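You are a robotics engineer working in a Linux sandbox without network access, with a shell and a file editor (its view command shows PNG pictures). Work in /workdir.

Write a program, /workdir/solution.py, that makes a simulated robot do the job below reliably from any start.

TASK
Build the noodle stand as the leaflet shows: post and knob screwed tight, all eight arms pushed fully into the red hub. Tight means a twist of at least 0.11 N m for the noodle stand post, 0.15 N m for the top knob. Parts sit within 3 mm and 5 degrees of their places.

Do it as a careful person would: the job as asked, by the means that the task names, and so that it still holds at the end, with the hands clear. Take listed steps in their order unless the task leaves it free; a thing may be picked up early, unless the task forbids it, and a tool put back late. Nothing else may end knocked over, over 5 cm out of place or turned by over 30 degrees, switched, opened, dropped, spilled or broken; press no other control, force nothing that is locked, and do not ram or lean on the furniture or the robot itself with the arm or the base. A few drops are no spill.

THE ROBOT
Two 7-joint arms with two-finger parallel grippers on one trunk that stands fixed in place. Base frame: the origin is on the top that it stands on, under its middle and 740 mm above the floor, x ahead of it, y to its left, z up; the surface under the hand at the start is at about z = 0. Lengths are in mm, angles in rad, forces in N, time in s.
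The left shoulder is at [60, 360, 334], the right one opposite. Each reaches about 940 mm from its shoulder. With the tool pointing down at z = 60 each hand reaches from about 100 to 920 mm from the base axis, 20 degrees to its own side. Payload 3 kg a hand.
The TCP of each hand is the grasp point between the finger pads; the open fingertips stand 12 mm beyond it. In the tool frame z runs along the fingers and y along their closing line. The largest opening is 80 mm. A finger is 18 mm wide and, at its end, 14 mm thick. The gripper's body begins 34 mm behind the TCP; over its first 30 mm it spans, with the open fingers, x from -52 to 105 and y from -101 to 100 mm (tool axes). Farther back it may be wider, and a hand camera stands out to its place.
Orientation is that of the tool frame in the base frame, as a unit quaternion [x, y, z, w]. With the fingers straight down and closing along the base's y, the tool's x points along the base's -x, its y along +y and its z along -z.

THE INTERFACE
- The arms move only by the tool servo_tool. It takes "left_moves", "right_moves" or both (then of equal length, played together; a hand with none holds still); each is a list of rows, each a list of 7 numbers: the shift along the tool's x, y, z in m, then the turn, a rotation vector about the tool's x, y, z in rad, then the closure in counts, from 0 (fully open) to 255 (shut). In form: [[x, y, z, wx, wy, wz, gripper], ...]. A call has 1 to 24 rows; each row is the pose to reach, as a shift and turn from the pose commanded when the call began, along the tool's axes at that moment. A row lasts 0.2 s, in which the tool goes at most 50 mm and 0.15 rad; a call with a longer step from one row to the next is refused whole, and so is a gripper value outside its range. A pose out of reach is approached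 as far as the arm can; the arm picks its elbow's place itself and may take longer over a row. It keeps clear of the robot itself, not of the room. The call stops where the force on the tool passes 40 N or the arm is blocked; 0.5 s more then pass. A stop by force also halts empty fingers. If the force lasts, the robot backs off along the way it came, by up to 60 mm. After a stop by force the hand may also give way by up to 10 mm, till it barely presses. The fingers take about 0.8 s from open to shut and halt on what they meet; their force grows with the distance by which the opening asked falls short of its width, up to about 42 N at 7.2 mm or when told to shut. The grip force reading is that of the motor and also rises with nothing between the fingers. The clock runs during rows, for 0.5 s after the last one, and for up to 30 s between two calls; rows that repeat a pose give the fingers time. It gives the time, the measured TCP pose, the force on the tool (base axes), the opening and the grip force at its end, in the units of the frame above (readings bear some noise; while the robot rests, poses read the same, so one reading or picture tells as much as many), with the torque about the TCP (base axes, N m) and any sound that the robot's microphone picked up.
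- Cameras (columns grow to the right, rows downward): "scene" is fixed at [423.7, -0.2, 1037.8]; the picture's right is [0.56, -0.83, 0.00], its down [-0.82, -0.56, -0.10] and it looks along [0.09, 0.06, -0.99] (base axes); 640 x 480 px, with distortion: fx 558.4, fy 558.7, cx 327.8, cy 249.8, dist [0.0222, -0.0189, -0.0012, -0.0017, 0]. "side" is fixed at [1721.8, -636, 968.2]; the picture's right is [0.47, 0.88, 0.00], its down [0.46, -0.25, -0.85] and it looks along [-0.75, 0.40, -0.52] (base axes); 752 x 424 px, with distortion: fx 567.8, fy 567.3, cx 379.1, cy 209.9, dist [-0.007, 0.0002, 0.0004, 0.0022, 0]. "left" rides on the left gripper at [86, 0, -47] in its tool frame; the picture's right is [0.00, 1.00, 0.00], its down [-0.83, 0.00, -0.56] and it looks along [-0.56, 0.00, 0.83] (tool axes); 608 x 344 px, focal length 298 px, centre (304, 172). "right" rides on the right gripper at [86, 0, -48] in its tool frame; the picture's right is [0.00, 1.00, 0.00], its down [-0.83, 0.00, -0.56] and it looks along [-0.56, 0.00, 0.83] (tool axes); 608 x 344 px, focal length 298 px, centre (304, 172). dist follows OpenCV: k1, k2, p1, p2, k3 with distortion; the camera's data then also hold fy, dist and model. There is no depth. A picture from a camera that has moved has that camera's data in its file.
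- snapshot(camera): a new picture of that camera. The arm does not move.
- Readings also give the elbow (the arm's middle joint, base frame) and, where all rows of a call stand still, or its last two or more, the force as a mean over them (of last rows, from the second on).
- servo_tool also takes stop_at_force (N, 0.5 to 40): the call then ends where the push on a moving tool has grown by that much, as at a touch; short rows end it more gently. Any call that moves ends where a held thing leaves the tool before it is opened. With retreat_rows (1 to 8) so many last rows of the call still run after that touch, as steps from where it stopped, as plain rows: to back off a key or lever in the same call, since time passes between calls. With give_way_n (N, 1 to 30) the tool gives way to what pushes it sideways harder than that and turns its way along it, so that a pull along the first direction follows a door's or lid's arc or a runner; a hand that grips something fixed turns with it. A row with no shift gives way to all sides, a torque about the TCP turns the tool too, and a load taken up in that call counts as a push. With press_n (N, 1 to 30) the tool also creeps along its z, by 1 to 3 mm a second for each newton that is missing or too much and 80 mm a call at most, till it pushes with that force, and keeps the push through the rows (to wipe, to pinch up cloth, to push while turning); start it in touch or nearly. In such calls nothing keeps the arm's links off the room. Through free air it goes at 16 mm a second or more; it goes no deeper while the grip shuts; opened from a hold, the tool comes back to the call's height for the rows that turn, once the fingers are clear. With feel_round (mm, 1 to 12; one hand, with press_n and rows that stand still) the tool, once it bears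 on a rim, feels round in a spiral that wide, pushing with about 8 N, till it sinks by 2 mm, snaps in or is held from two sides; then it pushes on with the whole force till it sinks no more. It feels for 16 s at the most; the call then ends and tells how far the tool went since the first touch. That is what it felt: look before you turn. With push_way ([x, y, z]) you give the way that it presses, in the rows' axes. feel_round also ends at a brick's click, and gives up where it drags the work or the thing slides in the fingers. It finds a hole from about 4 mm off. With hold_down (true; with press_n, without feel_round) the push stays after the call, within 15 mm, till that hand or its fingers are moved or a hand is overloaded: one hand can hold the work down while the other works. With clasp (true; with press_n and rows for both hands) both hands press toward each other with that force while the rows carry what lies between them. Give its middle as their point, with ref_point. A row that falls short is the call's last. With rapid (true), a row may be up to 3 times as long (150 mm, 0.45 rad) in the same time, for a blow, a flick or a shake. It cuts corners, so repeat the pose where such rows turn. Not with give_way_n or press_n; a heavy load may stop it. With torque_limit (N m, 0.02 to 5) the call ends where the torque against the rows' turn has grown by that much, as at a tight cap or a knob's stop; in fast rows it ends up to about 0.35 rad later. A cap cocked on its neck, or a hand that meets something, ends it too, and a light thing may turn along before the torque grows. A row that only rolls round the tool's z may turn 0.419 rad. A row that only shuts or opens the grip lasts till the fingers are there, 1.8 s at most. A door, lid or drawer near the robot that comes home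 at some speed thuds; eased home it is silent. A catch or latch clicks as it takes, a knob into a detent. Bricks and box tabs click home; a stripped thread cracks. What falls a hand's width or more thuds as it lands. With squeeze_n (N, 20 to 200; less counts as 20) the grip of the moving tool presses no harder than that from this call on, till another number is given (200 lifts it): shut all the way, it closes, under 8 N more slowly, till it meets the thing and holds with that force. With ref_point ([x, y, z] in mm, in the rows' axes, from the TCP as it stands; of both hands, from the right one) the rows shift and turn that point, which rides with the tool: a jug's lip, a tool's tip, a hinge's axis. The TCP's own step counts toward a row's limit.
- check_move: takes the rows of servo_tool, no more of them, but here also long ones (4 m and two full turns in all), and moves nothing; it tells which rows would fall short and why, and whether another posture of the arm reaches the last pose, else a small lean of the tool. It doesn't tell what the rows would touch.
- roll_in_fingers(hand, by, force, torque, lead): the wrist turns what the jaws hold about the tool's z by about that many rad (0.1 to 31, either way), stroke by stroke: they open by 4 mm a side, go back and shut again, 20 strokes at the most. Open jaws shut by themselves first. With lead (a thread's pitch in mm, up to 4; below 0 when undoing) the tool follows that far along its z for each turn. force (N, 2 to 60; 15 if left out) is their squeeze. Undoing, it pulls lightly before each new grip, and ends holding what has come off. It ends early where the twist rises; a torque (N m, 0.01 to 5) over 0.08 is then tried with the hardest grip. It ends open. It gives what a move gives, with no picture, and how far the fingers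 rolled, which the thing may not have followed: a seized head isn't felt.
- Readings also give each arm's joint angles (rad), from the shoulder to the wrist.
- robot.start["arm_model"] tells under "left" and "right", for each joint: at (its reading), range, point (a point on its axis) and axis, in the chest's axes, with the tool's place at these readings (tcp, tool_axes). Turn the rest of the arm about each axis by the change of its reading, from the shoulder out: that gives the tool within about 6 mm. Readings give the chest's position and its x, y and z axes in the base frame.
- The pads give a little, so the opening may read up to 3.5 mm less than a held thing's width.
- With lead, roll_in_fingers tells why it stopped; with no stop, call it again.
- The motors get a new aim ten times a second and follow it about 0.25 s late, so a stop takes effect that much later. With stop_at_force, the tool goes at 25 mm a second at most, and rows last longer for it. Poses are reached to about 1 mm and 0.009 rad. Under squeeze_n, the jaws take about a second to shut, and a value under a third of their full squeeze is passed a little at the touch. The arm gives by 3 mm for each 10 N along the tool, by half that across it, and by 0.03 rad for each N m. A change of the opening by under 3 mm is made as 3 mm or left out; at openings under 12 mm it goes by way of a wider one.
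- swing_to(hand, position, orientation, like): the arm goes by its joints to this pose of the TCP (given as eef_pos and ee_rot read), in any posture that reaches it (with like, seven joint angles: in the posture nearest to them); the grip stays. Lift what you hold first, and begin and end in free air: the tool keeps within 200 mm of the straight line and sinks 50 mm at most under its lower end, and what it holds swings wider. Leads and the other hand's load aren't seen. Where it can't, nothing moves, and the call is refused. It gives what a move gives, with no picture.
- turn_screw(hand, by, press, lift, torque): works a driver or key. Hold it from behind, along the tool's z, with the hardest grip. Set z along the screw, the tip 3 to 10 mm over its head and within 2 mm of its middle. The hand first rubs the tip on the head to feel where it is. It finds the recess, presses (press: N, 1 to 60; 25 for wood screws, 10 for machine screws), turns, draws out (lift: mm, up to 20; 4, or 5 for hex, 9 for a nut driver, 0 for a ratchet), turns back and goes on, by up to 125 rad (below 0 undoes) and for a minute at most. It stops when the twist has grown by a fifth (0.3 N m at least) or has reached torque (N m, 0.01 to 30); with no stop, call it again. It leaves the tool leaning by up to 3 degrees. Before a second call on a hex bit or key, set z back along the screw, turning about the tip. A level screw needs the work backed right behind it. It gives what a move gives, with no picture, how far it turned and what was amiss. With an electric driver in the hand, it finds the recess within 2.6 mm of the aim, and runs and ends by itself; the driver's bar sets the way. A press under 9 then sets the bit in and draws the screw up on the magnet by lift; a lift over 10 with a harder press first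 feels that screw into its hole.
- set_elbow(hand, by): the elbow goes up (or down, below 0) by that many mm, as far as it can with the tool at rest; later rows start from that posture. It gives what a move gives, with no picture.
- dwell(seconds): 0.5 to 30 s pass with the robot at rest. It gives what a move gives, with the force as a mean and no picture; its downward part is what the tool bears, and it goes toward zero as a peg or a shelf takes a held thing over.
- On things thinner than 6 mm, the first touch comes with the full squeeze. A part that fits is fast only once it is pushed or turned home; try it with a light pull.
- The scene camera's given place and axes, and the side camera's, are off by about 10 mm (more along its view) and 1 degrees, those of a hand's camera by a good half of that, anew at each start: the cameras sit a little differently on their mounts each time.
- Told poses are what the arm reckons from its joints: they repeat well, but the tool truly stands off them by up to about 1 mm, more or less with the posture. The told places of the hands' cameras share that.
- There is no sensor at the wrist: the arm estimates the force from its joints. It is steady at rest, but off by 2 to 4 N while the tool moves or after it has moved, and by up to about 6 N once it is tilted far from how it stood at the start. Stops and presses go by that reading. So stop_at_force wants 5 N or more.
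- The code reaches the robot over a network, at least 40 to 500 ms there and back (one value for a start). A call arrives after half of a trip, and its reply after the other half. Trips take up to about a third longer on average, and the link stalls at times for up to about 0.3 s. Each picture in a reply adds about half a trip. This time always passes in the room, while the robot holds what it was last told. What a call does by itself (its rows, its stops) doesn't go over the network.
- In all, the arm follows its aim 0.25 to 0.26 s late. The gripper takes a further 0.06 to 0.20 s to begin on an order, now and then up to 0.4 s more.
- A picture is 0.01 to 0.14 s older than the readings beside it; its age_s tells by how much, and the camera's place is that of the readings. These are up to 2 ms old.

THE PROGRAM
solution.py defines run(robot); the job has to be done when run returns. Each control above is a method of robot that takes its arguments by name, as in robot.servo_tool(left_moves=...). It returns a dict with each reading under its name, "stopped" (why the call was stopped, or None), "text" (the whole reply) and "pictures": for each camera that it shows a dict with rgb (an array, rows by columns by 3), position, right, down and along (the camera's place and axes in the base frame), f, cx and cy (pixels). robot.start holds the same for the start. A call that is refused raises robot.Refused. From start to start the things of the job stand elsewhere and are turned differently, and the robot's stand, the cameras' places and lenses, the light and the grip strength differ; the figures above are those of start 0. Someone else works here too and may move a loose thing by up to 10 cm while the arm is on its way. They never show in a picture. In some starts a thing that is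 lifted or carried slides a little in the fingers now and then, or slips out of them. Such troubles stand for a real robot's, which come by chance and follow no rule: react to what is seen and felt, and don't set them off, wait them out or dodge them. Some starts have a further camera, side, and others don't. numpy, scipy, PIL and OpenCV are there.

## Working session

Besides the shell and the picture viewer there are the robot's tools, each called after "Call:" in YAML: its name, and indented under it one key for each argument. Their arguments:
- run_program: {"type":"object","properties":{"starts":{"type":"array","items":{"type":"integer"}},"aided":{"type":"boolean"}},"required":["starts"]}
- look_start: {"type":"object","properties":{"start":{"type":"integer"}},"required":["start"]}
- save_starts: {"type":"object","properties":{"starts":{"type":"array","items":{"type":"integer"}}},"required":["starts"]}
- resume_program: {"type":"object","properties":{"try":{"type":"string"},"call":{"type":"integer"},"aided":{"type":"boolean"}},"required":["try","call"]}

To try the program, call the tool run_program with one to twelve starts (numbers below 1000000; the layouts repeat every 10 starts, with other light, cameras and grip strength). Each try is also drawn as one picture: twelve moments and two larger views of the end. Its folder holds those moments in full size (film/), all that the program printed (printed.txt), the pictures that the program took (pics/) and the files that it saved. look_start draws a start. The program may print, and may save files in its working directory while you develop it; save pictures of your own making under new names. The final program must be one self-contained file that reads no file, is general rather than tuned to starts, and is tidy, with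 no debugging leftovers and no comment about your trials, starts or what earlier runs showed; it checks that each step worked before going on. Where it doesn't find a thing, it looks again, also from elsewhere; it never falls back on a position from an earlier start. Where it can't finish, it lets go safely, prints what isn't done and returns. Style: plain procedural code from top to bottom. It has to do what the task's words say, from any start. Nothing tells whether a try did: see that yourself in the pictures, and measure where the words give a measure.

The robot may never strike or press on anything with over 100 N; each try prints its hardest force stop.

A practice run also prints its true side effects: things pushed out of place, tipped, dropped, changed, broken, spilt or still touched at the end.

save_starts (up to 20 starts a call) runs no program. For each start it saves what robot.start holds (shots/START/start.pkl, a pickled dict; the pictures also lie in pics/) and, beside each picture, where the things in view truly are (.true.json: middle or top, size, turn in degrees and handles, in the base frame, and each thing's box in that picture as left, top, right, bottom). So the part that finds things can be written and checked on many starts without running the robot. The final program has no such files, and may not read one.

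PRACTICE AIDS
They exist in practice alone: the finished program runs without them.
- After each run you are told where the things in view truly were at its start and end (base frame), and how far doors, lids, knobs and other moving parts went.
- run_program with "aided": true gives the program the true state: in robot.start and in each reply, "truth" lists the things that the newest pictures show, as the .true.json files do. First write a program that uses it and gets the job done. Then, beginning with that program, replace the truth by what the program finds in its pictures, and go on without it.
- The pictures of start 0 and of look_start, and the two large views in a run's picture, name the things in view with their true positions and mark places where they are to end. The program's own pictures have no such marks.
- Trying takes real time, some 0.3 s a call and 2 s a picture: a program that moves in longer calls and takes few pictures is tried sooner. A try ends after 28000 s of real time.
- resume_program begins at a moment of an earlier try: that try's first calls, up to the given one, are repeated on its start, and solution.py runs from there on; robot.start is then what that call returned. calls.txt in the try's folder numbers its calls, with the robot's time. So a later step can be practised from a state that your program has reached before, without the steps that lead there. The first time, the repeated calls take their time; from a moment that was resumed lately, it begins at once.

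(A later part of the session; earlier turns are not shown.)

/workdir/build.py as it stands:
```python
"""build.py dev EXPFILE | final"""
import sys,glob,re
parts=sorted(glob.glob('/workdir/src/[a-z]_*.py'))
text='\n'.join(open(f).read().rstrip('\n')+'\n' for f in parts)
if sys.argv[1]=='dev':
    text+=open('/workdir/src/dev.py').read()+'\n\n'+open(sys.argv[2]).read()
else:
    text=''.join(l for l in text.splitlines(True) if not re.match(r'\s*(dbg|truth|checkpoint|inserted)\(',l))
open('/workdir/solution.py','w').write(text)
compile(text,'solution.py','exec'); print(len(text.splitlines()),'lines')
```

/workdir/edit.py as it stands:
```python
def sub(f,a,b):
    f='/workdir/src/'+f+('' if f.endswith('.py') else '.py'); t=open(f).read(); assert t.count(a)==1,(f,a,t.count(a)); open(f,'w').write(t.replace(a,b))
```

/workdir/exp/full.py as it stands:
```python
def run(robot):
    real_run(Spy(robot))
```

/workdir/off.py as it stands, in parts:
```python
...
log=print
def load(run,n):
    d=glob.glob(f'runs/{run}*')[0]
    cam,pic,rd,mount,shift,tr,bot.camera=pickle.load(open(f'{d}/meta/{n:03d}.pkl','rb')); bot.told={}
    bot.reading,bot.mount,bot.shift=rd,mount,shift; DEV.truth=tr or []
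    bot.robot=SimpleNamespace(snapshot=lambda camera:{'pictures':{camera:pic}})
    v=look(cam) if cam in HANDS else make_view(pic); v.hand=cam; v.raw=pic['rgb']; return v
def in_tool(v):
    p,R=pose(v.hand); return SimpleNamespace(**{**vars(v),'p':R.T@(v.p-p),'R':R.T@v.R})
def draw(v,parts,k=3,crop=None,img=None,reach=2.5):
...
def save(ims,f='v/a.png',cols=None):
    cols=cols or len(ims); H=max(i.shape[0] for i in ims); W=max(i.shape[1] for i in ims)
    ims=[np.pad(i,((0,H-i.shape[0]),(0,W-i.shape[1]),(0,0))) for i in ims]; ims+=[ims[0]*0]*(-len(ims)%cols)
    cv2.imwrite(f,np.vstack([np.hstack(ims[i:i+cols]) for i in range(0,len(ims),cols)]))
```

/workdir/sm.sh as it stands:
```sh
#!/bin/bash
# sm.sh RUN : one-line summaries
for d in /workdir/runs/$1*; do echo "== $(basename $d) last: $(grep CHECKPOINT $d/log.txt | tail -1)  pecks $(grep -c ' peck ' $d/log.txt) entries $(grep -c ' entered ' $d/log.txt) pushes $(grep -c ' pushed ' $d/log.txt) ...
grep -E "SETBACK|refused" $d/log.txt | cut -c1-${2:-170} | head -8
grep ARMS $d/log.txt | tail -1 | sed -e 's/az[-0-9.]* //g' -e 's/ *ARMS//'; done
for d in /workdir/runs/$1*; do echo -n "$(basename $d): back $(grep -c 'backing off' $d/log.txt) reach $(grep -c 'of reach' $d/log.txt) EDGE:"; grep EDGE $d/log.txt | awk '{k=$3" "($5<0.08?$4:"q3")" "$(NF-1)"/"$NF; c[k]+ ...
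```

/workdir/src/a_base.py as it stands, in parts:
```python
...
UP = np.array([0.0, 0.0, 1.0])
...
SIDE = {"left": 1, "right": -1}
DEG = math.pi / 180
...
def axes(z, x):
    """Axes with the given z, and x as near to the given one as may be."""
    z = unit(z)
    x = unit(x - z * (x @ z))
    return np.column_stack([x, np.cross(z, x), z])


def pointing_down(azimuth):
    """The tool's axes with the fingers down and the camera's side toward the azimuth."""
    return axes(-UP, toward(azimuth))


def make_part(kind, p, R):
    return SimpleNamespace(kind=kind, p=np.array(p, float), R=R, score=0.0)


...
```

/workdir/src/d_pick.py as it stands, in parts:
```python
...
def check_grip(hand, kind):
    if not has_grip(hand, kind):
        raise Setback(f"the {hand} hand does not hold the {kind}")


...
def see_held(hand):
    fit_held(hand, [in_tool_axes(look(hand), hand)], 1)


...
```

```bash
cd /workdir && cp final_v2.py solution.py; ./sm.sh 066 | grep -v EDGE; grep -E "INJECT|SETBACK|held|calibrate|entered|CHECK" runs/066_start100/log.txt | grep -B4 SETBACK | cut -c1-210
```

```text
== 066_start100 last: @949 CHECKPOINT 13  pecks 3 entries 8 pushes 8 butts 0
@18 SETBACK survey the views of the foot do not agree
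@329 SETBACK mount_arm the arm is not seen in the right hand
@417 SETBACK mount_arm the arm is not seen in the right hand
@505 SETBACK mount_arm the arm is not seen in the right hand
@593 SETBACK mount_arm the arm is not seen in the right hand
 hub [434.  -5. 199.] 46.0 0 | r95.5 z196 t92; r94.8 z196 t92; r95.5 z196 t92; r95.5 z196 t92; r96.0 z196 t92; r95.0 z196 t92; r95.0 z196 t92; r96.0 z196 t92
== 066_start103 last: @750 CHECKPOINT 13  pecks 3 entries 8 pushes 8 butts 0
 hub [ 473. -121.  199.] 123.0 0 | r94.6 z196 t92; r95.3 z196 t92; r96.3 z196 t92; r96.1 z196 t92; r95.4 z196 t92; r94.9 z196 t92; r94.9 z196 t92; r96.0 z196 t92
== 066_start105 last: @746 CHECKPOINT 13  pecks 3 entries 8 pushes 8 butts 0
 hub [ 508. -111.  199.] 124.0 0 | r95.7 z196 t92; r95.7 z196 t92; r94.7 z196 t92; r94.9 z196 t92; r96.0 z196 t92; r95.1 z196 t92; r95.1 z196 t92; r95.1 z196 t92
== 066_start107 last: @750 CHECKPOINT 13  pecks 3 entries 8 pushes 8 butts 0
 hub [ 522. -106.  199.] -7.0 0 | r94.8 z196 t92; r94.9 z196 t92; r95.9 z196 t92; r95.9 z196 t92; r95.4 z196 t92; r94.8 z196 t92; r95.4 z196 t92; r95.4 z196 t92
@18 calibrate left [ 2.82  2.42 -6.92] [ 0.57  0.32 -0.31] <foot [434.2, -6.5, -0.7] z[-0.0, 0.0, 1.0] s0.01>
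@18 SETBACK survey the views of the foot do not agree
--
@294 CHECKPOINT 4
@312 held <arm [27.1, 0.0, 6.9] z[-0.991, -0.0, -0.136] s0.00> -> <arm [27.3, 0.2, 5.5] z[-0.991, -0.003, -0.132] s0.98> TRUE [28.1  0.7  6.8] t90
@316 held <arm [27.3, 0.2, 5.5] z[-0.991, -0.003, -0.132] s0.98> -> <arm [26.8, -0.0, 8.5] z[-0.988, 0.0, -0.156] s0.96> TRUE [27.6 -0.3  6.6] t90
@329 held <arm [-37.2, 0.0, 0.8] z[-1.0, -0.0, 0.002] s0.00> -> <arm [-35.9, 0.0, -9.3] z[-0.989, 0.005, -0.147] s0.30> TRUE [-39.6   0.4   1. ] t89
@329 SETBACK mount_arm the arm is not seen in the right hand
--
@382 CHECKPOINT 5
@400 held <arm [27.4, 0.0, 6.6] z[-0.992, -0.0, -0.127] s0.00> -> <arm [27.5, 0.1, 5.7] z[-0.993, -0.0, -0.12] s0.92> TRUE [28.1  0.5  6.2] t90
@404 held <arm [27.5, 0.1, 5.7] z[-0.993, -0.0, -0.12] s0.92> -> <arm [27.4, 0.0, 6.7] z[-0.995, -0.0, -0.102] s0.88> TRUE [27.9 -0.3  4.5] t90
@417 held <arm [-37.8, 0.0, 0.4] z[-1.0, 0.0, -0.004] s0.00> -> <arm [-35.0, 0.1, -9.9] z[-0.991, 0.006, -0.137] s0.29> TRUE [-40.1  -0.4  -0.2] t90
@417 SETBACK mount_arm the arm is not seen in the right hand
--
@470 CHECKPOINT 6
@488 held <arm [27.8, 0.0, 5.7] z[-0.996, 0.0, -0.092] s0.00> -> <arm [27.8, 0.1, 4.8] z[-0.996, 0.001, -0.092] s0.95> TRUE [28.4  0.7  5.6] t90
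@492 held <arm [27.8, 0.1, 4.8] z[-0.996, 0.001, -0.092] s0.95> -> <arm [27.8, -0.0, 5.8] z[-0.997, 0.0, -0.073] s0.85> TRUE [28.7 -0.4  4.8] t90
@505 held <arm [-38.4, 0.0, 0.5] z[-1.0, -0.0, -0.002] s0.00> -> <arm [-34.3, 0.1, 3.5] z[-0.998, 0.007, 0.06] s0.29> TRUE [-41.3  -0.4   0.4] t90
@505 SETBACK mount_arm the arm is not seen in the right hand
--
@558 CHECKPOINT 7
@576 held <arm [27.4, 0.0, 3.2] z[-1.0, 0.0, -0.022] s0.00> -> <arm [27.4, 0.1, 0.9] z[-1.0, 0.001, -0.021] s0.97> TRUE [28.1  0.7  1.2] t90
@580 held <arm [27.4, 0.1, 0.9] z[-1.0, 0.001, -0.021] s0.97> -> <arm [27.4, -0.0, 1.9] z[-1.0, -0.001, 0.0] s0.93> TRUE [28.3 -0.2  0.9] t90
@593 held <arm [-38.2, 0.0, 0.4] z[-1.0, 0.0, 0.002] s0.00> -> <arm [-39.2, -0.1, 3.7] z[-0.998, 0.003, 0.057] s0.31> TRUE [-40.9   0.4   0.5] t89
@593 SETBACK mount_arm the arm is not seen in the right hand
```

```bash
cd /workdir && grep -E "snap" runs/066_start100/log.txt | head -12 | tr '\n' ' '; cat > t26.py <<'E'
from off import *
v=load('066_start100',329); vt=in_tool(v)
a=make_part('arm',(-39.6,0.4,1),axes(np.array([-1.,0,0]),UP))
ims=[draw(vt,[a],k=1),draw(vt,[a],k=1,img=v.wood)]
import re
for n in [int(l.split()[0]) for l in open('runs/066_start100/log.txt') if 'snap left' in l][:6]:
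    v=load('066_start100',n); ims.append(draw(v,[make_part('foot',(434,-7,0),np.eye(3))],k=1))
save(ims,cols=3)
E
python3 t26.py
```

```text
   5 snap scene    8 snap left    10 snap left    12 snap left    14 snap left    16 snap left    18 snap left    24 snap scene    27 snap left    29 snap left    31 snap left    33 snap left 
```

View /workdir/v/a.png

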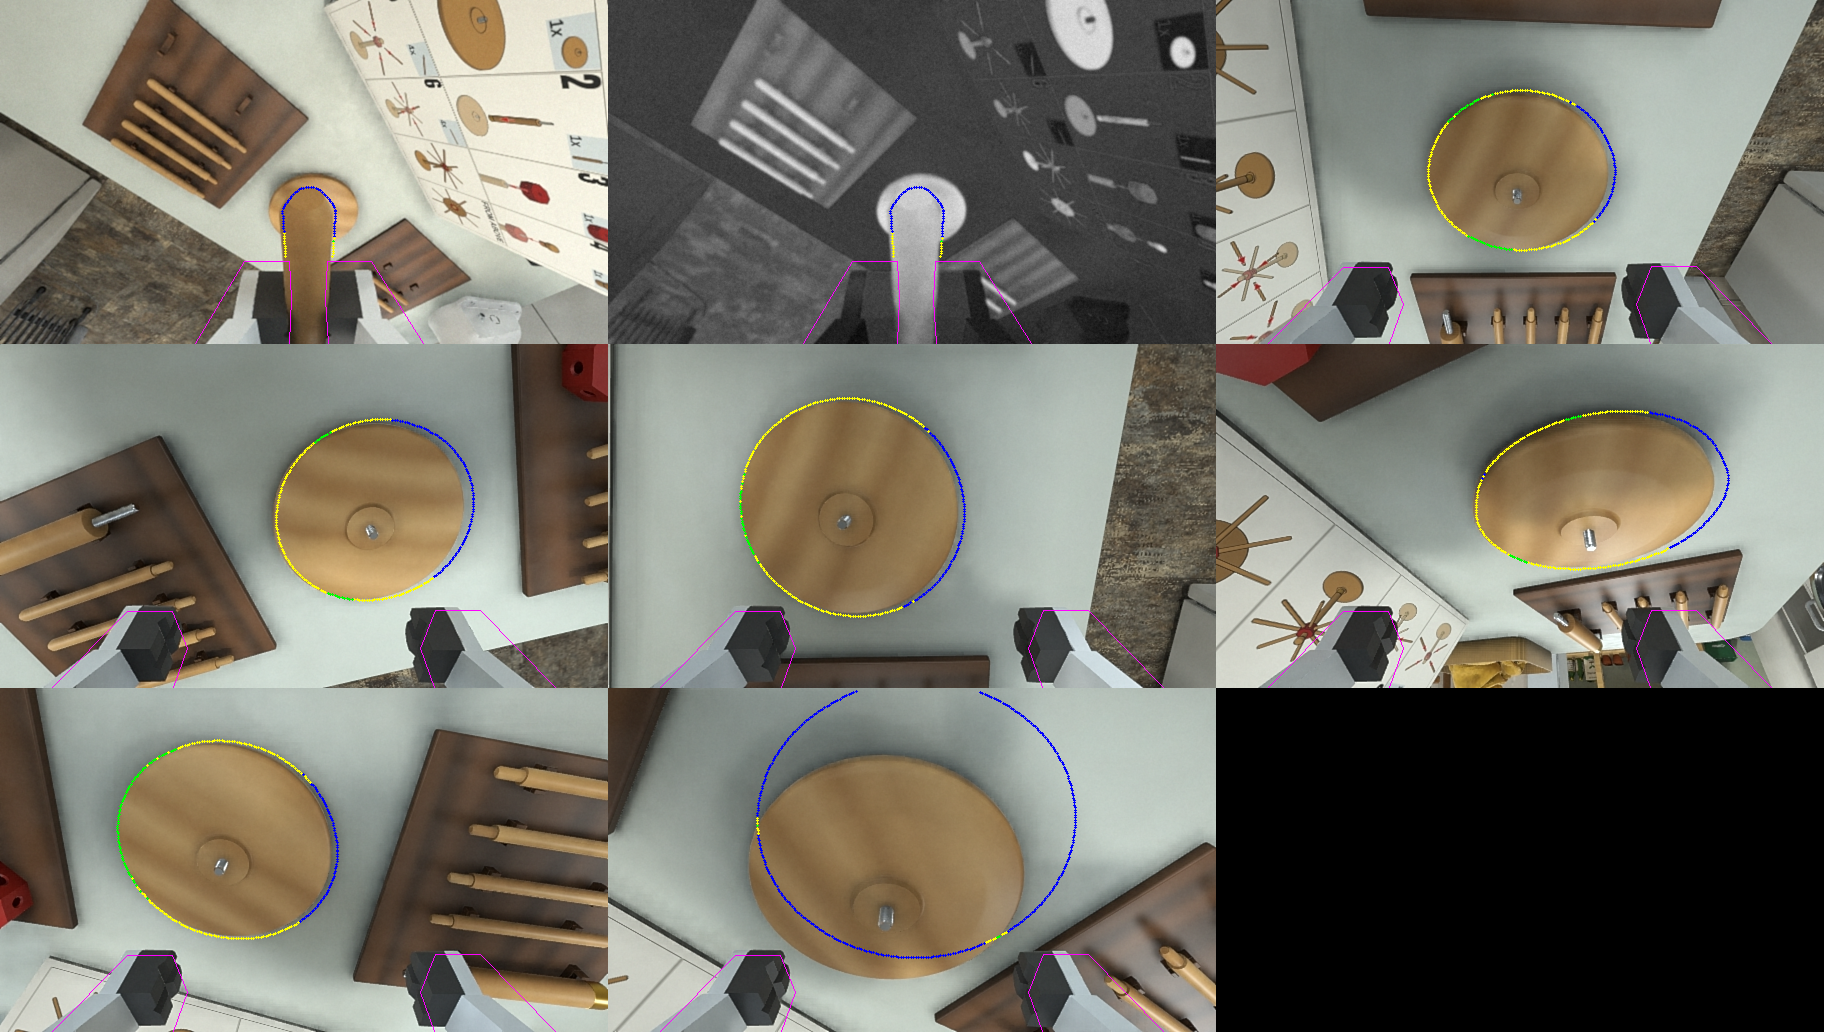

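```bash
cd /workdir && sed -n 1,26p runs/066_start100/log.txt | cut -c1-330 | tail -13; python3 - <<'E'
import pickle,numpy as np
for n in (16,18,27,37):
    cam,pic,rd,mount,shift,tr,camera=pickle.load(open(f'runs/066_start100/meta/{n:03d}.pkl','rb'))
    print(n,{k:v for k,v in pic.items() if k!='rgb'},rd['left_eef_pos'],[t['centre'] for t in tr if 'foot' in t['name']])
E
```

```text
   14 snap left
   15 28.4 l12 [498.6, -16.0, 165.6] F[0.3, -0.3, -0.2] T[-0.12, 0.06, 0.03] w80.1 q0.15,-0.225,0.754,-1.269  | 
   16 snap left
   17 30.5 l6 [432.0, 0.1, 103.7] F[0.1, 1.2, 0.2] T[0.01, 0.18, -0.01] w80.1 q0.131,-0.091,0.494,-0.794  | 
   18 snap left
@18 calibrate left [ 2.82  2.42 -6.92] [ 0.57  0.32 -0.31] <foot [434.2, -6.5, -0.7] z[-0.0, 0.0, 1.0] s0.01>
@18 SETBACK survey the views of the foot do not agree
   19 31.7 l1 [432.0, -0.1, 103.9] F[-0.2, 1.0, 0.1] T[0.01, 0.14, -0.07] w80.1 q0.133,-0.091,0.497,-0.798  | 
   20 32.6 l1 [431.4, -1.1, 143.2] F[-1.8, 0.4, -0.4] T[-0.1, -0.24, -0.07] w80.1 q0.152,-0.065,0.586,-0.815  | 
   21 33.5 r1 [430.2, -559.9, 320.1] F[1.0, 1.9, -0.1] T[-0.19, 0.14, -0.09] w80.1 q-0.11,-0.044,1.014,-2.026  | 
   22 34.9 l4 [431.4, -0.4, 320.1] F[0.5, 1.3, -2.1] T[-0.02, 0.0, -0.2] w80.1 q0.178,0.014,1.026,-0.871  | 
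   23 37.4 l0 [429.7, 560.5, 319.9] F[1.2, -1.3, -0.4] T[0.09, 0.06, 0.07] w80.1 q-0.099,-0.042,1.018,-2.035 swing_to | 
   24 snap scene
16 {'position': array([543.1,  50.7, 222.2]), 'right': array([ 8.316e-01, -5.553e-01, -6.000e-04]), 'down': array([-0.49  , -0.7344,  0.4696]), 'along': array([-0.2613, -0.3903, -0.8828]), 'f': 297.5, 'cx': 304.0, 'cy': 172.0, 'age_s': 0.042} [498.6, -16.0, 165.6] [[434.0, -7.0, 20.0]]
18 {'position': array([436.7,  85.5, 151.4]), 'right': array([ 0.9982, -0.0593,  0.0025]), 'down': array([-0.0506, -0.8269,  0.5602]), 'along': array([-0.0311, -0.5593, -0.8284]), 'f': 297.5, 'cx': 304.0, 'cy': 172.0, 'age_s': 0.026} [432.0, 0.1, 103.7] [[418.0, -38.0, 20.0]]
27 {'position': array([293.1,  48.1, 239.9]), 'right': array([ 0.6864,  0.7273, -0.0044]), 'down': array([ 0.6191, -0.581 ,  0.5284]), 'along': array([ 0.3817, -0.3654, -0.8491]), 'f': 297.5, 'cx': 304.0, 'cy': 172.0, 'age_s': 0.034} [353.6, -9.2, 188.5] [[407.0, -58.0, 20.0]]
37 {'position': array([409.4,  32.9, 150.5]), 'right': array([ 9.981e-01, -6.070e-02,  4.000e-04]), 'down': array([-0.0505, -0.8256,  0.562 ]), 'along': array([-0.0338, -0.561 , -0.8271]), 'f': 297.5, 'cx': 304.0, 'cy': 172.0, 'age_s': 0.034} [404.5, -52.8, 102.9] [[407.0, -58.0, 20.0]]
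```

```bash
cd /workdir && python3 - <<'E'
from edit import sub
sub('d_pick','''pointing_down(SIDE[taker] * 90 * DEG))
    see_held(taker)
''','''pointing_down(SIDE[taker] * 90 * DEG))
    check_grip(taker, part.kind)
''')
E
python3 build.py dev exp/full.py
```

```text
1679 lines
```

Call:
run_program:
  starts: [110,111,112,113,114,115,116,117,118,119,121,124]
  aided: true

```text
start 110: the program ran to its end; ended at 1365 s after 867 calls; force stops 0; side effects: none; picture: runs/067_start110/film.png
truly, at the start (base frame, mm): noodle stand foot middle [434.0, -7.0, 20.0], turned 112.0 degrees; arm hub middle [242.0, 79.0, 22.0], turned 135.0 degrees; drying arm middle [695.0, -112.0, 23.0], turned 48.0 degrees; drying arm middle [666.0, -143.0, 23.0], turned 48.0 degrees; drying arm middle [638.0, -174.0, 23.0], turned 48.0 degrees; drying arm middle [610.0, -205.0, 23.0], turned 48.0 degrees; drying arm middle [332.0, 263.0, 23.0], turned -135.0 degrees; drying arm middle [302.0, 233.0, 23.0], turned -135.0 degrees; drying arm middle [273.0, 204.0, 23.0], turned -135.0 degrees; drying arm middle [243.0, 174.0, 23.0], turned -135.0 degrees; noodle stand post middle [575.0, -256.0, 30.0], turned 48.0 degrees; top knob middle [166.0, 183.0, 28.0], turned -173.0 degrees; left noodle board middle [626.0, -193.0, 13.0], turned 138.0 degrees; noodle stand leaflet middle [234.0, -226.0, 133.0], turned 123.0 degrees
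truly, at the end (base frame, mm): noodle stand foot middle [435.0, -6.0, 20.0], turned -26.0 degrees; arm hub middle [434.0, -7.0, 199.0], turned 91.0 degrees; drying arm middle [503.0, -73.0, 196.0], turned 35.0 degrees; drying arm middle [368.0, -75.0, 196.0], turned -54.0 degrees; drying arm middle [501.0, 62.0, 196.0], turned 125.0 degrees; drying arm middle [366.0, 60.0, 196.0], turned -145.0 degrees; drying arm middle [530.0, -6.0, 196.0], turned -79.0 degrees; drying arm middle [435.0, -102.0, 196.0], turned -169.0 degrees; drying arm middle [339.0, -8.0, 196.0], turned 102.0 degrees; drying arm middle [432.0, 89.0, 196.0], turned 12.0 degrees; noodle stand post middle [435.0, -6.0, 126.0], turned 87.0 degrees; top knob middle [435.0, -6.0, 231.0], turned 143.0 degrees; small yellow t-shirt middle [528.0, -574.0, 38.0], its own corners (two of the hem, then the upper outer ends) [[519.0, -566.0, 27.0], [523.0, -589.0, 5.0], [585.0, -548.0, 5.0], [499.0, -661.0, 7.0]], the middle of its top edge [566.0, -622.0, 5.0], 18% lying open; ironing basket middle [536.0, -577.0, 23.0], turned -135.0 degrees
the stand is built

start 111: the program ran to its end; ended at 1638 s after 931 calls; force stops 0; side effects: none; picture: runs/067_start111/film.png
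truly, at the start (base frame, mm): noodle stand foot middle [466.0, 20.0, 20.0], turned -125.0 degrees; arm hub middle [204.0, 63.0, 22.0], turned -148.0 degrees; drying arm middle [694.0, -102.0, 23.0], turned 48.0 degrees; drying arm middle [666.0, -133.0, 23.0], turned 48.0 degrees; drying arm middle [638.0, -164.0, 23.0], turned 48.0 degrees; drying arm middle [610.0, -195.0, 23.0], turned 48.0 degrees; drying arm middle [328.0, 257.0, 23.0], turned -136.0 degrees; drying arm middle [298.0, 227.0, 23.0], turned -136.0 degrees; drying arm middle [268.0, 198.0, 23.0], turned -136.0 degrees; drying arm middle [238.0, 168.0, 23.0], turned -136.0 degrees; noodle stand post middle [576.0, -247.0, 30.0], turned 48.0 degrees; top knob middle [117.0, 148.0, 28.0], turned -59.0 degrees; noodle stand leaflet middle [344.0, -260.0, 133.0], turned 134.0 degrees; left noodle board middle [626.0, -183.0, 13.0], turned 138.0 degrees; right noodle board middle [250.0, 185.0, 11.0], turned 134.0 degrees
truly, at the end (base frame, mm): noodle stand foot middle [465.0, 22.0, 20.0], turned 144.0 degrees; arm hub middle [465.0, 22.0, 199.0], turned -130.0 degrees; drying arm middle [538.0, -39.0, 196.0], turned 40.0 degrees; drying arm middle [525.0, 95.0, 196.0], turned 130.0 degrees; drying arm middle [404.0, -52.0, 196.0], turned -50.0 degrees; drying arm middle [391.0, 82.0, 196.0], turned -140.0 degrees; drying arm middle [560.0, 31.0, 196.0], turned -74.0 degrees; drying arm middle [370.0, 12.0, 196.0], turned 107.0 degrees; drying arm middle [455.0, 117.0, 196.0], turned 17.0 degrees; drying arm middle [474.0, -73.0, 196.0], turned -164.0 degrees; noodle stand post middle [465.0, 22.0, 126.0], turned 139.0 degrees; top knob middle [465.0, 22.0, 231.0], turned -40.0 degrees;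 small yellow t-shirt middle [528.0, -574.0, 38.0], its own corners (two of the hem, then the upper outer ends) [[519.0, -566.0, 27.0], [523.0, -589.0, 5.0], [585.0, -548.0, 5.0], [499.0, -661.0, 7.0]], the middle of its top edge [566.0, -622.0, 5.0], 18% lying open; ironing basket middle [536.0, -577.0, 23.0], turned -135.0 degrees; noodle stand leaflet middle [344.0, -260.0, 133.0], turned 134.0 degrees
setback: the arm does not go into the hole
the stand is built

start 112: the program ran to its end; ended at 1304 s after 763 calls; force stops 0; side effects: none; picture: runs/067_start112/film.png
truly, at the start (base frame, mm): noodle stand foot middle [572.0, -128.0, 20.0], turned 12.0 degrees; arm hub middle [404.0, 126.0, 22.0], turned 178.0 degrees; drying arm middle [627.0, -393.0, 23.0], turned -1.0 degrees; drying arm middle [585.0, -392.0, 23.0], turned -1.0 degrees; drying arm middle [543.0, -391.0, 23.0], turned -1.0 degrees; drying arm middle [501.0, -390.0, 23.0], turned -1.0 degrees; drying arm middle [619.0, 148.0, 23.0], turned -180.0 degrees; drying arm middle [577.0, 148.0, 23.0], turned -180.0 degrees; drying arm middle [535.0, 148.0, 23.0], turned -180.0 degrees; drying arm middle [493.0, 148.0, 23.0], turned -180.0 degrees; noodle stand post middle [440.0, -398.0, 30.0], turned -1.0 degrees; top knob middle [418.0, 270.0, 28.0], turned -94.0 degrees; right noodle board middle [513.0, 152.0, 11.0], turned 90.0 degrees; left noodle board middle [521.0, -394.0, 13.0], turned 89.0 degrees; noodle stand leaflet middle [218.0, -46.0, 133.0], turned 94.0 degrees
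truly, at the end (base frame, mm): noodle stand foot middle [572.0, -127.0, 20.0], turned -21.0 degrees; arm hub middle [572.0, -128.0, 199.0], turned -122.0 degrees; drying arm middle [593.0, -221.0, 196.0], turned 2.0 degrees; drying arm middle [479.0, -148.0, 196.0], turned -88.0 degrees; drying arm middle [552.0, -35.0, 196.0], turned -178.0 degrees; drying arm middle [666.0, -108.0, 196.0], turned 92.0 degrees; drying arm middle [653.0, -179.0, 196.0], turned 68.0 degrees; drying arm middle [492.0, -77.0, 196.0], turned -111.0 degrees; drying arm middle [521.0, -208.0, 196.0], turned -22.0 degrees; drying arm middle [624.0, -48.0, 196.0], turned 158.0 degrees; noodle stand post middle [572.0, -127.0, 126.0], turned -168.0 degrees; top knob middle [572.0, -127.0, 231.0], turned 88.0 degrees; left noodle board middle [522.0, -395.0, 13.0], turned 89.0 degrees; small yellow t-shirt middle [167.0, -579.0, 38.0], its own corners (two of the hem, then the upper outer ends) [[167.0, -568.0, 27.0], [153.0, -586.0, 5.0], [226.0, -602.0, 5.0], [85.0, -620.0, 7.0]], the middle of its top edge [160.0, -641.0, 5.0], 18% lying open; ironing basket middle [170.0, -587.0, 23.0], turned -180.0 degrees
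the stand is built

start 113: the program ran to its end; ended at 1215 s after 835 calls; force stops 0; side effects: none; picture: runs/067_start113/film.png
truly, at the start (base frame, mm): noodle stand foot middle [475.0, -120.0, 20.0], turned 82.0 degrees; arm hub middle [427.0, 85.0, 22.0], turned 90.0 degrees; drying arm middle [609.0, -372.0, 23.0], turned 2.0 degrees; drying arm middle [567.0, -374.0, 23.0], turned 2.0 degrees; drying arm middle [525.0, -375.0, 23.0], turned 2.0 degrees; drying arm middle [483.0, -376.0, 23.0], turned 2.0 degrees; drying arm middle [621.0, 151.0, 23.0], turned 180.0 degrees; drying arm middle [579.0, 151.0, 23.0], turned 180.0 degrees; drying arm middle [537.0, 151.0, 23.0], turned 180.0 degrees; drying arm middle [495.0, 151.0, 23.0], turned 180.0 degrees; noodle stand post middle [422.0, -387.0, 30.0], turned 2.0 degrees; top knob middle [409.0, 176.0, 28.0], turned 72.0 degrees; left noodle board middle [503.0, -380.0, 13.0], turned 92.0 degrees; right noodle board middle [515.0, 155.0, 11.0], turned 90.0 degrees; noodle stand leaflet middle [186.0, -11.0, 133.0], turned 84.0 degrees
truly, at the end (base frame, mm): noodle stand foot middle [476.0, -120.0, 20.0], turned 15.0 degrees; arm hub middle [476.0, -120.0, 199.0], turned 122.0 degrees; drying arm middle [569.0, -143.0, 196.0], turned 66.0 degrees; drying arm middle [455.0, -213.0, 196.0], turned -24.0 degrees; drying arm middle [383.0, -99.0, 196.0], turned -113.0 degrees; drying arm middle [498.0, -27.0, 196.0], turned 156.0 degrees; drying arm middle [557.0, -70.0, 196.0], turned 132.0 degrees; drying arm middle [527.0, -201.0, 196.0], turned 43.0 degrees; drying arm middle [396.0, -172.0, 196.0], turned -46.0 degrees; drying arm middle [425.0, -40.0, 196.0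], turned -137.0 degrees; noodle stand post middle [476.0, -120.0, 126.0], turned 154.0 degrees; top knob middle [476.0, -120.0, 231.0], turned -159.0 degrees; left noodle board middle [504.0, -380.0, 13.0], turned 92.0 degrees; small yellow t-shirt middle [167.0, -579.0, 38.0], its own corners (two of the hem, then the upper outer ends) [[167.0, -568.0, 27.0], [153.0, -586.0, 5.0], [226.0, -602.0, 5.0], [85.0, -620.0, 7.0]], the middle of its top edge [160.0, -641.0, 5.0], 18% lying open; ironing basket middle [170.0, -587.0, 23.0], turned -180.0 degrees
setback: the post is no longer where it was
setback: the post is no longer where it was
setback: the arm does not go into the hole
the stand is built

start 114: the program ran to its end; ended at 1548 s after 888 calls; force stops 0; side effects: none; picture: runs/067_start114/film.png
truly, at the start (base frame, mm): noodle stand foot middle [488.0, -119.0, 20.0], turned -86.0 degrees; arm hub middle [397.0, 48.0, 22.0], turned -140.0 degrees; drying arm middle [618.0, -361.0, 23.0], turned 5.0 degrees; drying arm middle [576.0, -364.0, 23.0], turned 5.0 degrees; drying arm middle [534.0, -367.0, 23.0], turned 5.0 degrees; drying arm middle [492.0, -371.0, 23.0], turned 5.0 degrees; drying arm middle [621.0, 151.0, 23.0], turned 180.0 degrees; drying arm middle [579.0, 151.0, 23.0], turned 180.0 degrees; drying arm middle [537.0, 151.0, 23.0], turned 180.0 degrees; drying arm middle [495.0, 151.0, 23.0], turned 180.0 degrees; noodle stand post middle [432.0, -385.0, 30.0], turned 5.0 degrees; top knob middle [321.0, 201.0, 19.0], turned 171.0 degrees; right noodle board middle [515.0, 155.0, 11.0], turned 90.0 degrees; left noodle board middle [512.0, -373.0, 13.0], turned 95.0 degrees
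truly, at the end (base frame, mm): noodle stand foot middle [487.0, -120.0, 20.0], turned 118.0 degrees; arm hub middle [488.0, -119.0, 199.0], turned 165.0 degrees; drying arm middle [580.0, -144.0, 196.0], turned 64.0 degrees; drying arm middle [463.0, -211.0, 196.0], turned -26.0 degrees; drying arm middle [396.0, -94.0, 196.0], turned -116.0 degrees; drying arm middle [513.0, -27.0, 196.0], turned 154.0 degrees; drying arm middle [570.0, -71.0, 196.0], turned 131.0 degrees; drying arm middle [535.0, -202.0, 196.0], turned 41.0 degrees; drying arm middle [405.0, -167.0, 196.0], turned -49.0 degrees; drying arm middle [440.0, -37.0, 196.0], turned -139.0 degrees; noodle stand post middle [487.0, -120.0, 126.0], turned 65.0 degrees; top knob middle [487.0, -120.0, 231.0], turned -24.0 degrees; left noodle board middle [514.0, -373.0, 13.0], turned 95.0 degrees; small yellow t-shirt middle [167.0, -579.0, 38.0], its own corners (two of the hem, then the upper outer ends) [[167.0, -568.0, 27.0], [153.0, -586.0, 5.0], [226.0, -602.0, 5.0], [85.0, -620.0, 7.0]], the middle of its top edge [160.0, -641.0, 5.0], 18% lying open; ironing basket middle [170.0, -587.0, 23.0], turned -180.0 degrees
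setback: the arm does not go into the hole
the stand is built

start 115: the program ran to its end; ended at 1230 s after 763 calls; force stops 0; side effects: none; picture: runs/067_start115/film.png
truly, at the start (base frame, mm): noodle stand foot middle [508.0, -111.0, 20.0], turned 106.0 degrees; arm hub middle [346.0, 123.0, 22.0], turned 93.0 degrees; drying arm middle [571.0, -371.0, 23.0], turned 0.0 degrees; drying arm middle [529.0, -371.0, 23.0], turned 0.0 degrees; drying arm middle [487.0, -371.0, 23.0], turned 0.0 degrees; drying arm middle [445.0, -371.0, 23.0], turned 0.0 degrees; drying arm middle [571.0, 151.0, 23.0], turned 180.0 degrees; drying arm middle [529.0, 151.0, 23.0], turned 180.0 degrees; drying arm middle [487.0, 151.0, 23.0], turned 180.0 degrees; drying arm middle [445.0, 151.0, 23.0], turned 180.0 degrees; noodle stand post middle [384.0, -380.0, 30.0], turned 0.0 degrees; top knob middle [389.0, 232.0, 28.0], turned -155.0 degrees; left noodle board middle [465.0, -375.0, 13.0], turned 90.0 degrees; right noodle board middle [465.0, 155.0, 11.0], turned 90.0 degrees
truly, at the end (base frame, mm): noodle stand foot middle [507.0, -110.0, 20.0], turned 34.0 degrees; arm hub middle [507.0, -110.0, 199.0], turned 124.0 degrees; drying arm middle [489.0, -204.0, 196.0], turned -22.0 degrees; drying arm middle [414.0, -91.0, 196.0], turned -112.0 degrees; drying arm middle [525.0, -16.0, 196.0], turned 158.0 degrees; drying arm middle [601.0, -129.0, 196.0], turned 68.0 degrees; drying arm middle [560.0, -189.0, 196.0], turned 45.0 degrees; drying arm middle [428.0, -162.0, 196.0], turned -46.0 degrees; drying arm middle [454.0, -31.0, 196.0], turned -136.0 degrees; drying arm middle [586.0, -57.0, 196.0], turned 135.0 degrees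; noodle stand post middle [507.0, -110.0, 126.0], turned 150.0 degrees; top knob middle [507.0, -110.0, 231.0], turned -8.0 degrees; left noodle board middle [466.0, -375.0, 13.0], turned 90.0 degrees; small yellow t-shirt middle [117.0, -580.0, 38.0], its own corners (two of the hem, then the upper outer ends) [[116.0, -568.0, 27.0], [103.0, -586.0, 5.0], [176.0, -602.0, 5.0], [35.0, -620.0, 7.0]], the middle of its top edge [110.0, -641.0, 5.0], 18% lying open; ironing basket middle [120.0, -587.0, 23.0], turned 180.0 degrees
the stand is built

start 116: the program ran to its end; ended at 1064 s after 767 calls; force stops 0; side effects: none; picture: runs/067_start116/film.png
truly, at the start (base frame, mm): noodle stand foot middle [501.0, -105.0, 20.0], turned -107.0 degrees; arm hub middle [437.0, 129.0, 22.0], turned -88.0 degrees; drying arm middle [620.0, -393.0, 23.0], turned -4.0 degrees; drying arm middle [578.0, -390.0, 23.0], turned -4.0 degrees; drying arm middle [536.0, -387.0, 23.0], turned -4.0 degrees; drying arm middle [494.0, -384.0, 23.0], turned -4.0 degrees; drying arm middle [621.0, 151.0, 23.0], turned 180.0 degrees; drying arm middle [579.0, 151.0, 23.0], turned 180.0 degrees; drying arm middle [537.0, 151.0, 23.0], turned 180.0 degrees; drying arm middle [495.0, 151.0, 23.0], turned 180.0 degrees; noodle stand post middle [433.0, -389.0, 30.0], turned -4.0 degrees; top knob middle [449.0, 223.0, 28.0], turned 4.0 degrees; left noodle board middle [514.0, -389.0, 13.0], turned 86.0 degrees; right noodle board middle [515.0, 155.0, 11.0], turned 90.0 degrees
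truly, at the end (base frame, mm): noodle stand foot middle [501.0, -105.0, 20.0], turned -172.0 degrees; arm hub middle [501.0, -105.0, 199.0], turned -59.0 degrees; drying arm middle [593.0, -129.0, 196.0], turned 65.0 degrees; drying arm middle [477.0, -197.0, 196.0], turned -25.0 degrees; drying arm middle [408.0, -82.0, 196.0], turned -115.0 degrees; drying arm middle [524.0, -12.0, 196.0], turned 155.0 degrees; drying arm middle [583.0, -56.0, 196.0], turned 131.0 degrees; drying arm middle [549.0, -187.0, 196.0], turned 41.0 degrees; drying arm middle [419.0, -153.0, 196.0], turned -49.0 degrees; drying arm middle [452.0, -23.0, 196.0], turned -138.0 degrees; noodle stand post middle [501.0, -105.0, 126.0], turned 159.0 degrees; top knob middle [501.0, -105.0, 231.0], turned 150.0 degrees; left noodle board middle [516.0, -390.0, 13.0], turned 86.0 degrees; small yellow t-shirt middle [167.0, -580.0, 38.0], its own corners (two of the hem, then the upper outer ends) [[166.0, -568.0, 27.0], [153.0, -586.0, 5.0], [226.0, -602.0, 5.0], [85.0, -620.0, 7.0]], the middle of its top edge [160.0, -641.0, 5.0], 18% lying open; ironing basket middle [170.0, -587.0, 23.0], turned 180.0 degrees
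the stand is built

start 117: the program ran to its end; ended at 1025 s after 779 calls; force stops 0; side effects: none; picture: runs/067_start117/film.png
truly, at the start (base frame, mm): noodle stand foot middle [523.0, -104.0, 20.0], turned -173.0 degrees; arm hub middle [390.0, 76.0, 22.0], turned -111.0 degrees; drying arm middle [626.0, -380.0, 23.0], turned -3.0 degrees; drying arm middle [584.0, -378.0, 23.0], turned -3.0 degrees; drying arm middle [542.0, -376.0, 23.0], turned -3.0 degrees; drying arm middle [500.0, -375.0, 23.0], turned -3.0 degrees; drying arm middle [618.0, 152.0, 23.0], turned 179.0 degrees; drying arm middle [576.0, 153.0, 23.0], turned 179.0 degrees; drying arm middle [534.0, 154.0, 23.0], turned 179.0 degrees; drying arm middle [492.0, 155.0, 23.0], turned 179.0 degrees; noodle stand post middle [439.0, -381.0, 30.0], turned -3.0 degrees; top knob middle [430.0, 238.0, 28.0], turned 9.0 degrees; right noodle board middle [513.0, 158.0, 11.0], turned 89.0 degrees; left noodle board middle [520.0, -380.0, 13.0], turned 87.0 degrees
truly, at the end (base frame, mm): noodle stand foot middle [523.0, -103.0, 20.0], turned 84.0 degrees; arm hub middle [523.0, -104.0, 199.0], turned -97.0 degrees; drying arm middle [618.0, -115.0, 196.0], turned 72.0 degrees; drying arm middle [512.0, -198.0, 196.0], turned -18.0 degrees; drying arm middle [429.0, -91.0, 196.0], turned -108.0 degrees; drying arm middle [536.0, -9.0, 196.0], turned 162.0 degrees; drying arm middle [599.0, -45.0, 196.0], turned 139.0 degrees; drying arm middle [582.0, -179.0, 196.0], turned 48.0 degrees; drying arm middle [464.0, -29.0, 196.0], turned -131.0 degrees; drying arm middle [448.0, -162.0, 196.0], turned -42.0 degrees; noodle stand post middle [523.0, -103.0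, 126.0], turned 123.0 degrees; top knob middle [523.0, -103.0, 231.0], turned 124.0 degrees; left noodle board middle [520.0, -379.0, 13.0], turned 87.0 degrees; small yellow t-shirt middle [167.0, -579.0, 38.0], its own corners (two of the hem, then the upper outer ends) [[167.0, -568.0, 27.0], [153.0, -586.0, 5.0], [226.0, -602.0, 5.0], [85.0, -620.0, 7.0]], the middle of its top edge [160.0, -641.0, 5.0], 18% lying open; ironing basket middle [170.0, -587.0, 23.0], turned -180.0 degrees
the stand is built

start 118: the program ran to its end; ended at 1077 s after 768 calls; force stops 0; side effects: none; picture: runs/067_start118/film.png
truly, at the start (base frame, mm): noodle stand foot middle [572.0, -128.0, 20.0], turned 1.0 degrees; arm hub middle [430.0, -10.0, 22.0], turned -52.0 degrees; drying arm middle [625.0, -430.0, 23.0], turned -2.0 degrees; drying arm middle [583.0, -428.0, 23.0], turned -2.0 degrees; drying arm middle [541.0, -427.0, 23.0], turned -2.0 degrees; drying arm middle [499.0, -425.0, 23.0], turned -2.0 degrees; drying arm middle [621.0, 101.0, 23.0], turned 180.0 degrees; drying arm middle [579.0, 101.0, 23.0], turned 180.0 degrees; drying arm middle [537.0, 101.0, 23.0], turned 180.0 degrees; drying arm middle [495.0, 101.0, 23.0], turned 180.0 degrees; noodle stand post middle [438.0, -432.0, 30.0], turned -2.0 degrees; top knob middle [674.0, 152.0, 19.0], turned -26.0 degrees; left noodle board middle [519.0, -430.0, 13.0], turned 88.0 degrees; right noodle board middle [515.0, 105.0, 11.0], turned 90.0 degrees
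truly, at the end (base frame, mm): noodle stand foot middle [571.0, -128.0, 20.0], turned -44.0 degrees; arm hub middle [572.0, -128.0, 199.0], turned 11.0 degrees; drying arm middle [590.0, -221.0, 196.0], turned 0.0 degrees; drying arm middle [554.0, -34.0, 196.0], turned -180.0 degrees; drying arm middle [478.0, -146.0, 196.0], turned -90.0 degrees; drying arm middle [665.0, -109.0, 196.0], turned 91.0 degrees; drying arm middle [651.0, -180.0, 196.0], turned 67.0 degrees; drying arm middle [493.0, -74.0, 196.0], turned -113.0 degrees; drying arm middle [519.0, -207.0, 196.0], turned -23.0 degrees; drying arm middle [624.0, -48.0, 196.0], turned 157.0 degrees; noodle stand post middle [571.0, -128.0, 126.0], turned -178.0 degrees; top knob middle [571.0, -128.0, 231.0], turned 151.0 degrees; left noodle board middle [518.0, -430.0, 13.0], turned 88.0 degrees; small yellow t-shirt middle [167.0, -629.0, 38.0], its own corners (two of the hem, then the upper outer ends) [[167.0, -618.0, 27.0], [153.0, -636.0, 5.0], [226.0, -652.0, 5.0], [85.0, -670.0, 7.0]], the middle of its top edge [160.0, -691.0, 5.0], 18% lying open; ironing basket middle [170.0, -637.0, 23.0], turned -180.0 degrees
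the stand is built

start 119: the program ran to its end; ended at 1009 s after 755 calls; force stops 0; side effects: none; picture: runs/067_start119/film.png
truly, at the start (base frame, mm): noodle stand foot middle [582.0, -100.0, 20.0], turned 108.0 degrees; arm hub middle [437.0, 113.0, 22.0], turned 75.0 degrees; drying arm middle [621.0, -371.0, 23.0], turned 0.0 degrees; drying arm middle [579.0, -371.0, 23.0], turned 0.0 degrees; drying arm middle [537.0, -371.0, 23.0], turned 0.0 degrees; drying arm middle [495.0, -371.0, 23.0], turned 0.0 degrees; drying arm middle [621.0, 151.0, 23.0], turned -180.0 degrees; drying arm middle [579.0, 151.0, 23.0], turned -180.0 degrees; drying arm middle [537.0, 151.0, 23.0], turned -180.0 degrees; drying arm middle [495.0, 151.0, 23.0], turned -180.0 degrees; noodle stand post middle [434.0, -380.0, 30.0], turned 0.0 degrees; top knob middle [455.0, 219.0, 28.0], turned 100.0 degrees; right noodle board middle [515.0, 155.0, 11.0], turned 90.0 degrees; left noodle board middle [515.0, -375.0, 13.0], turned 90.0 degrees; noodle stand leaflet middle [221.0, -41.0, 133.0], turned 103.0 degrees
truly, at the end (base frame, mm): noodle stand foot middle [582.0, -103.0, 20.0], turned 64.0 degrees; arm hub middle [582.0, -103.0, 199.0], turned 143.0 degrees; drying arm middle [488.0, -117.0, 196.0], turned -92.0 degrees; drying arm middle [568.0, -8.0, 196.0], turned 178.0 degrees; drying arm middle [596.0, -197.0, 196.0], turned -2.0 degrees; drying arm middle [676.0, -89.0, 196.0], turned 88.0 degrees; drying arm middle [526.0, -180.0, 196.0], turned -25.0 degrees; drying arm middle [505.0, -47.0, 196.0], turned -116.0 degrees; drying arm middle [659.0, -159.0, 196.0], turned 64.0 degrees; drying arm middle [638.0, -26.0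, 196.0], turned 155.0 degrees; noodle stand post middle [582.0, -103.0, 126.0], turned -176.0 degrees; top knob middle [582.0, -103.0, 231.0], turned -84.0 degrees; left noodle board middle [514.0, -375.0, 13.0], turned 90.0 degrees; small yellow t-shirt middle [167.0, -579.0, 38.0], its own corners (two of the hem, then the upper outer ends) [[167.0, -568.0, 27.0], [153.0, -586.0, 5.0], [226.0, -602.0, 5.0], [85.0, -620.0, 7.0]], the middle of its top edge [160.0, -641.0, 5.0], 18% lying open; ironing basket middle [170.0, -587.0, 23.0], turned -180.0 degrees
the stand is built

start 121: the program ran to its end; ended at 1537 s after 951 calls; force stops 0; side effects: none; picture: runs/067_start121/film.png
truly, at the start (base frame, mm): noodle stand foot middle [466.0, 20.0, 20.0], turned -125.0 degrees; arm hub middle [204.0, 63.0, 22.0], turned -148.0 degrees; drying arm middle [694.0, -102.0, 23.0], turned 48.0 degrees; drying arm middle [666.0, -133.0, 23.0], turned 48.0 degrees; drying arm middle [638.0, -164.0, 23.0], turned 48.0 degrees; drying arm middle [610.0, -195.0, 23.0], turned 48.0 degrees; drying arm middle [328.0, 257.0, 23.0], turned -136.0 degrees; drying arm middle [298.0, 227.0, 23.0], turned -136.0 degrees; drying arm middle [268.0, 198.0, 23.0], turned -136.0 degrees; drying arm middle [238.0, 168.0, 23.0], turned -136.0 degrees; noodle stand post middle [576.0, -247.0, 30.0], turned 48.0 degrees; top knob middle [117.0, 148.0, 28.0], turned -59.0 degrees; left noodle board middle [626.0, -183.0, 13.0], turned 138.0 degrees; noodle stand leaflet middle [344.0, -260.0, 133.0], turned 134.0 degrees; right noodle board middle [250.0, 185.0, 11.0], turned 134.0 degrees
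truly, at the end (base frame, mm): noodle stand foot middle [463.0, 20.0, 20.0], turned -90.0 degrees; arm hub middle [463.0, 20.0, 199.0], turned 5.0 degrees; drying arm middle [391.0, 81.0, 196.0], turned -141.0 degrees; drying arm middle [402.0, -53.0, 196.0], turned -50.0 degrees; drying arm middle [525.0, 92.0, 196.0], turned 129.0 degrees; drying arm middle [536.0, -41.0, 196.0], turned 39.0 degrees; drying arm middle [369.0, 11.0, 196.0], turned 106.0 degrees; drying arm middle [559.0, 28.0, 196.0], turned -75.0 degrees; drying arm middle [472.0, -75.0, 196.0], turned -164.0 degrees; drying arm middle [455.0, 115.0, 196.0], turned 16.0 degrees; noodle stand post middle [463.0, 20.0, 126.0], turned -96.0 degrees; top knob middle [463.0, 20.0, 231.0], turned 96.0 degrees; small yellow t-shirt middle [528.0, -574.0, 38.0], its own corners (two of the hem, then the upper outer ends) [[519.0, -566.0, 27.0], [523.0, -589.0, 5.0], [585.0, -548.0, 5.0], [499.0, -661.0, 7.0]], the middle of its top edge [566.0, -622.0, 5.0], 18% lying open; ironing basket middle [536.0, -577.0, 23.0], turned -135.0 degrees; noodle stand leaflet middle [344.0, -260.0, 133.0], turned 134.0 degrees
the stand is built

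start 124: the program ran to its end; ended at 809 s after 599 calls; force stops 0; side effects: nt knob on the floor; picture: runs/067_start124/film.png
truly, at the start (base frame, mm): noodle stand foot middle [488.0, -119.0, 20.0], turned -86.0 degrees; arm hub middle [397.0, 48.0, 22.0], turned -140.0 degrees; drying arm middle [618.0, -361.0, 23.0], turned 5.0 degrees; drying arm middle [576.0, -364.0, 23.0], turned 5.0 degrees; drying arm middle [534.0, -367.0, 23.0], turned 5.0 degrees; drying arm middle [492.0, -371.0, 23.0], turned 5.0 degrees; drying arm middle [621.0, 151.0, 23.0], turned 180.0 degrees; drying arm middle [579.0, 151.0, 23.0], turned 180.0 degrees; drying arm middle [537.0, 151.0, 23.0], turned 180.0 degrees; drying arm middle [495.0, 151.0, 23.0], turned 180.0 degrees; noodle stand post middle [432.0, -385.0, 30.0], turned 5.0 degrees; top knob middle [321.0, 201.0, 19.0], turned 171.0 degrees; right noodle board middle [515.0, 155.0, 11.0], turned 90.0 degrees; left noodle board middle [512.0, -373.0, 13.0], turned 95.0 degrees
truly, at the end (base frame, mm): noodle stand foot middle [488.0, -121.0, 20.0], turned -88.0 degrees; arm hub middle [488.0, -122.0, 199.0], turned -43.0 degrees; drying arm middle [618.0, -361.0, 23.0], turned 5.0 degrees; drying arm middle [576.0, -364.0, 23.0], turned 5.0 degrees; drying arm middle [534.0, -367.0, 23.0], turned 5.0 degrees; drying arm middle [492.0, -371.0, 23.0], turned 5.0 degrees; drying arm middle [621.0, 151.0, 23.0], turned -180.0 degrees; drying arm middle [579.0, 151.0, 23.0], turned -180.0 degrees; drying arm middle [537.0, 151.0, 23.0], turned -180.0 degrees; drying arm middle [495.0, 151.0, 23.0], turned -180.0 degrees; noodle stand post middle [488.0, -121.0, 126.0], turned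 -139.0 degrees; top knob middle [601.0, -2170.0, -724.0], turned -114.0 degrees; left noodle board middle [512.0, -373.0, 13.0], turned 95.0 degrees; small yellow t-shirt middle [167.0, -579.0, 38.0], its own corners (two of the hem, then the upper outer ends) [[167.0, -568.0, 27.0], [153.0, -586.0, 5.0], [226.0, -602.0, 5.0], [85.0, -620.0, 7.0]], the middle of its top edge [160.0, -641.0, 5.0], 18% lying open; ironing basket middle [170.0, -587.0, 23.0], turned -180.0 degrees
setback: the hub is no longer where it was
setback: the knob is no longer where it was
setback: the right hand does not reach [ 450. -300.  390.]
setback: the knob is no longer where it was
setback: the knob is no longer where it was
setback: no loose knob is to be seen
setback: no loose knob is to be seen
setback: no loose knob is to be seen
not done: knob, arms (0 of 8 arms are in)
```

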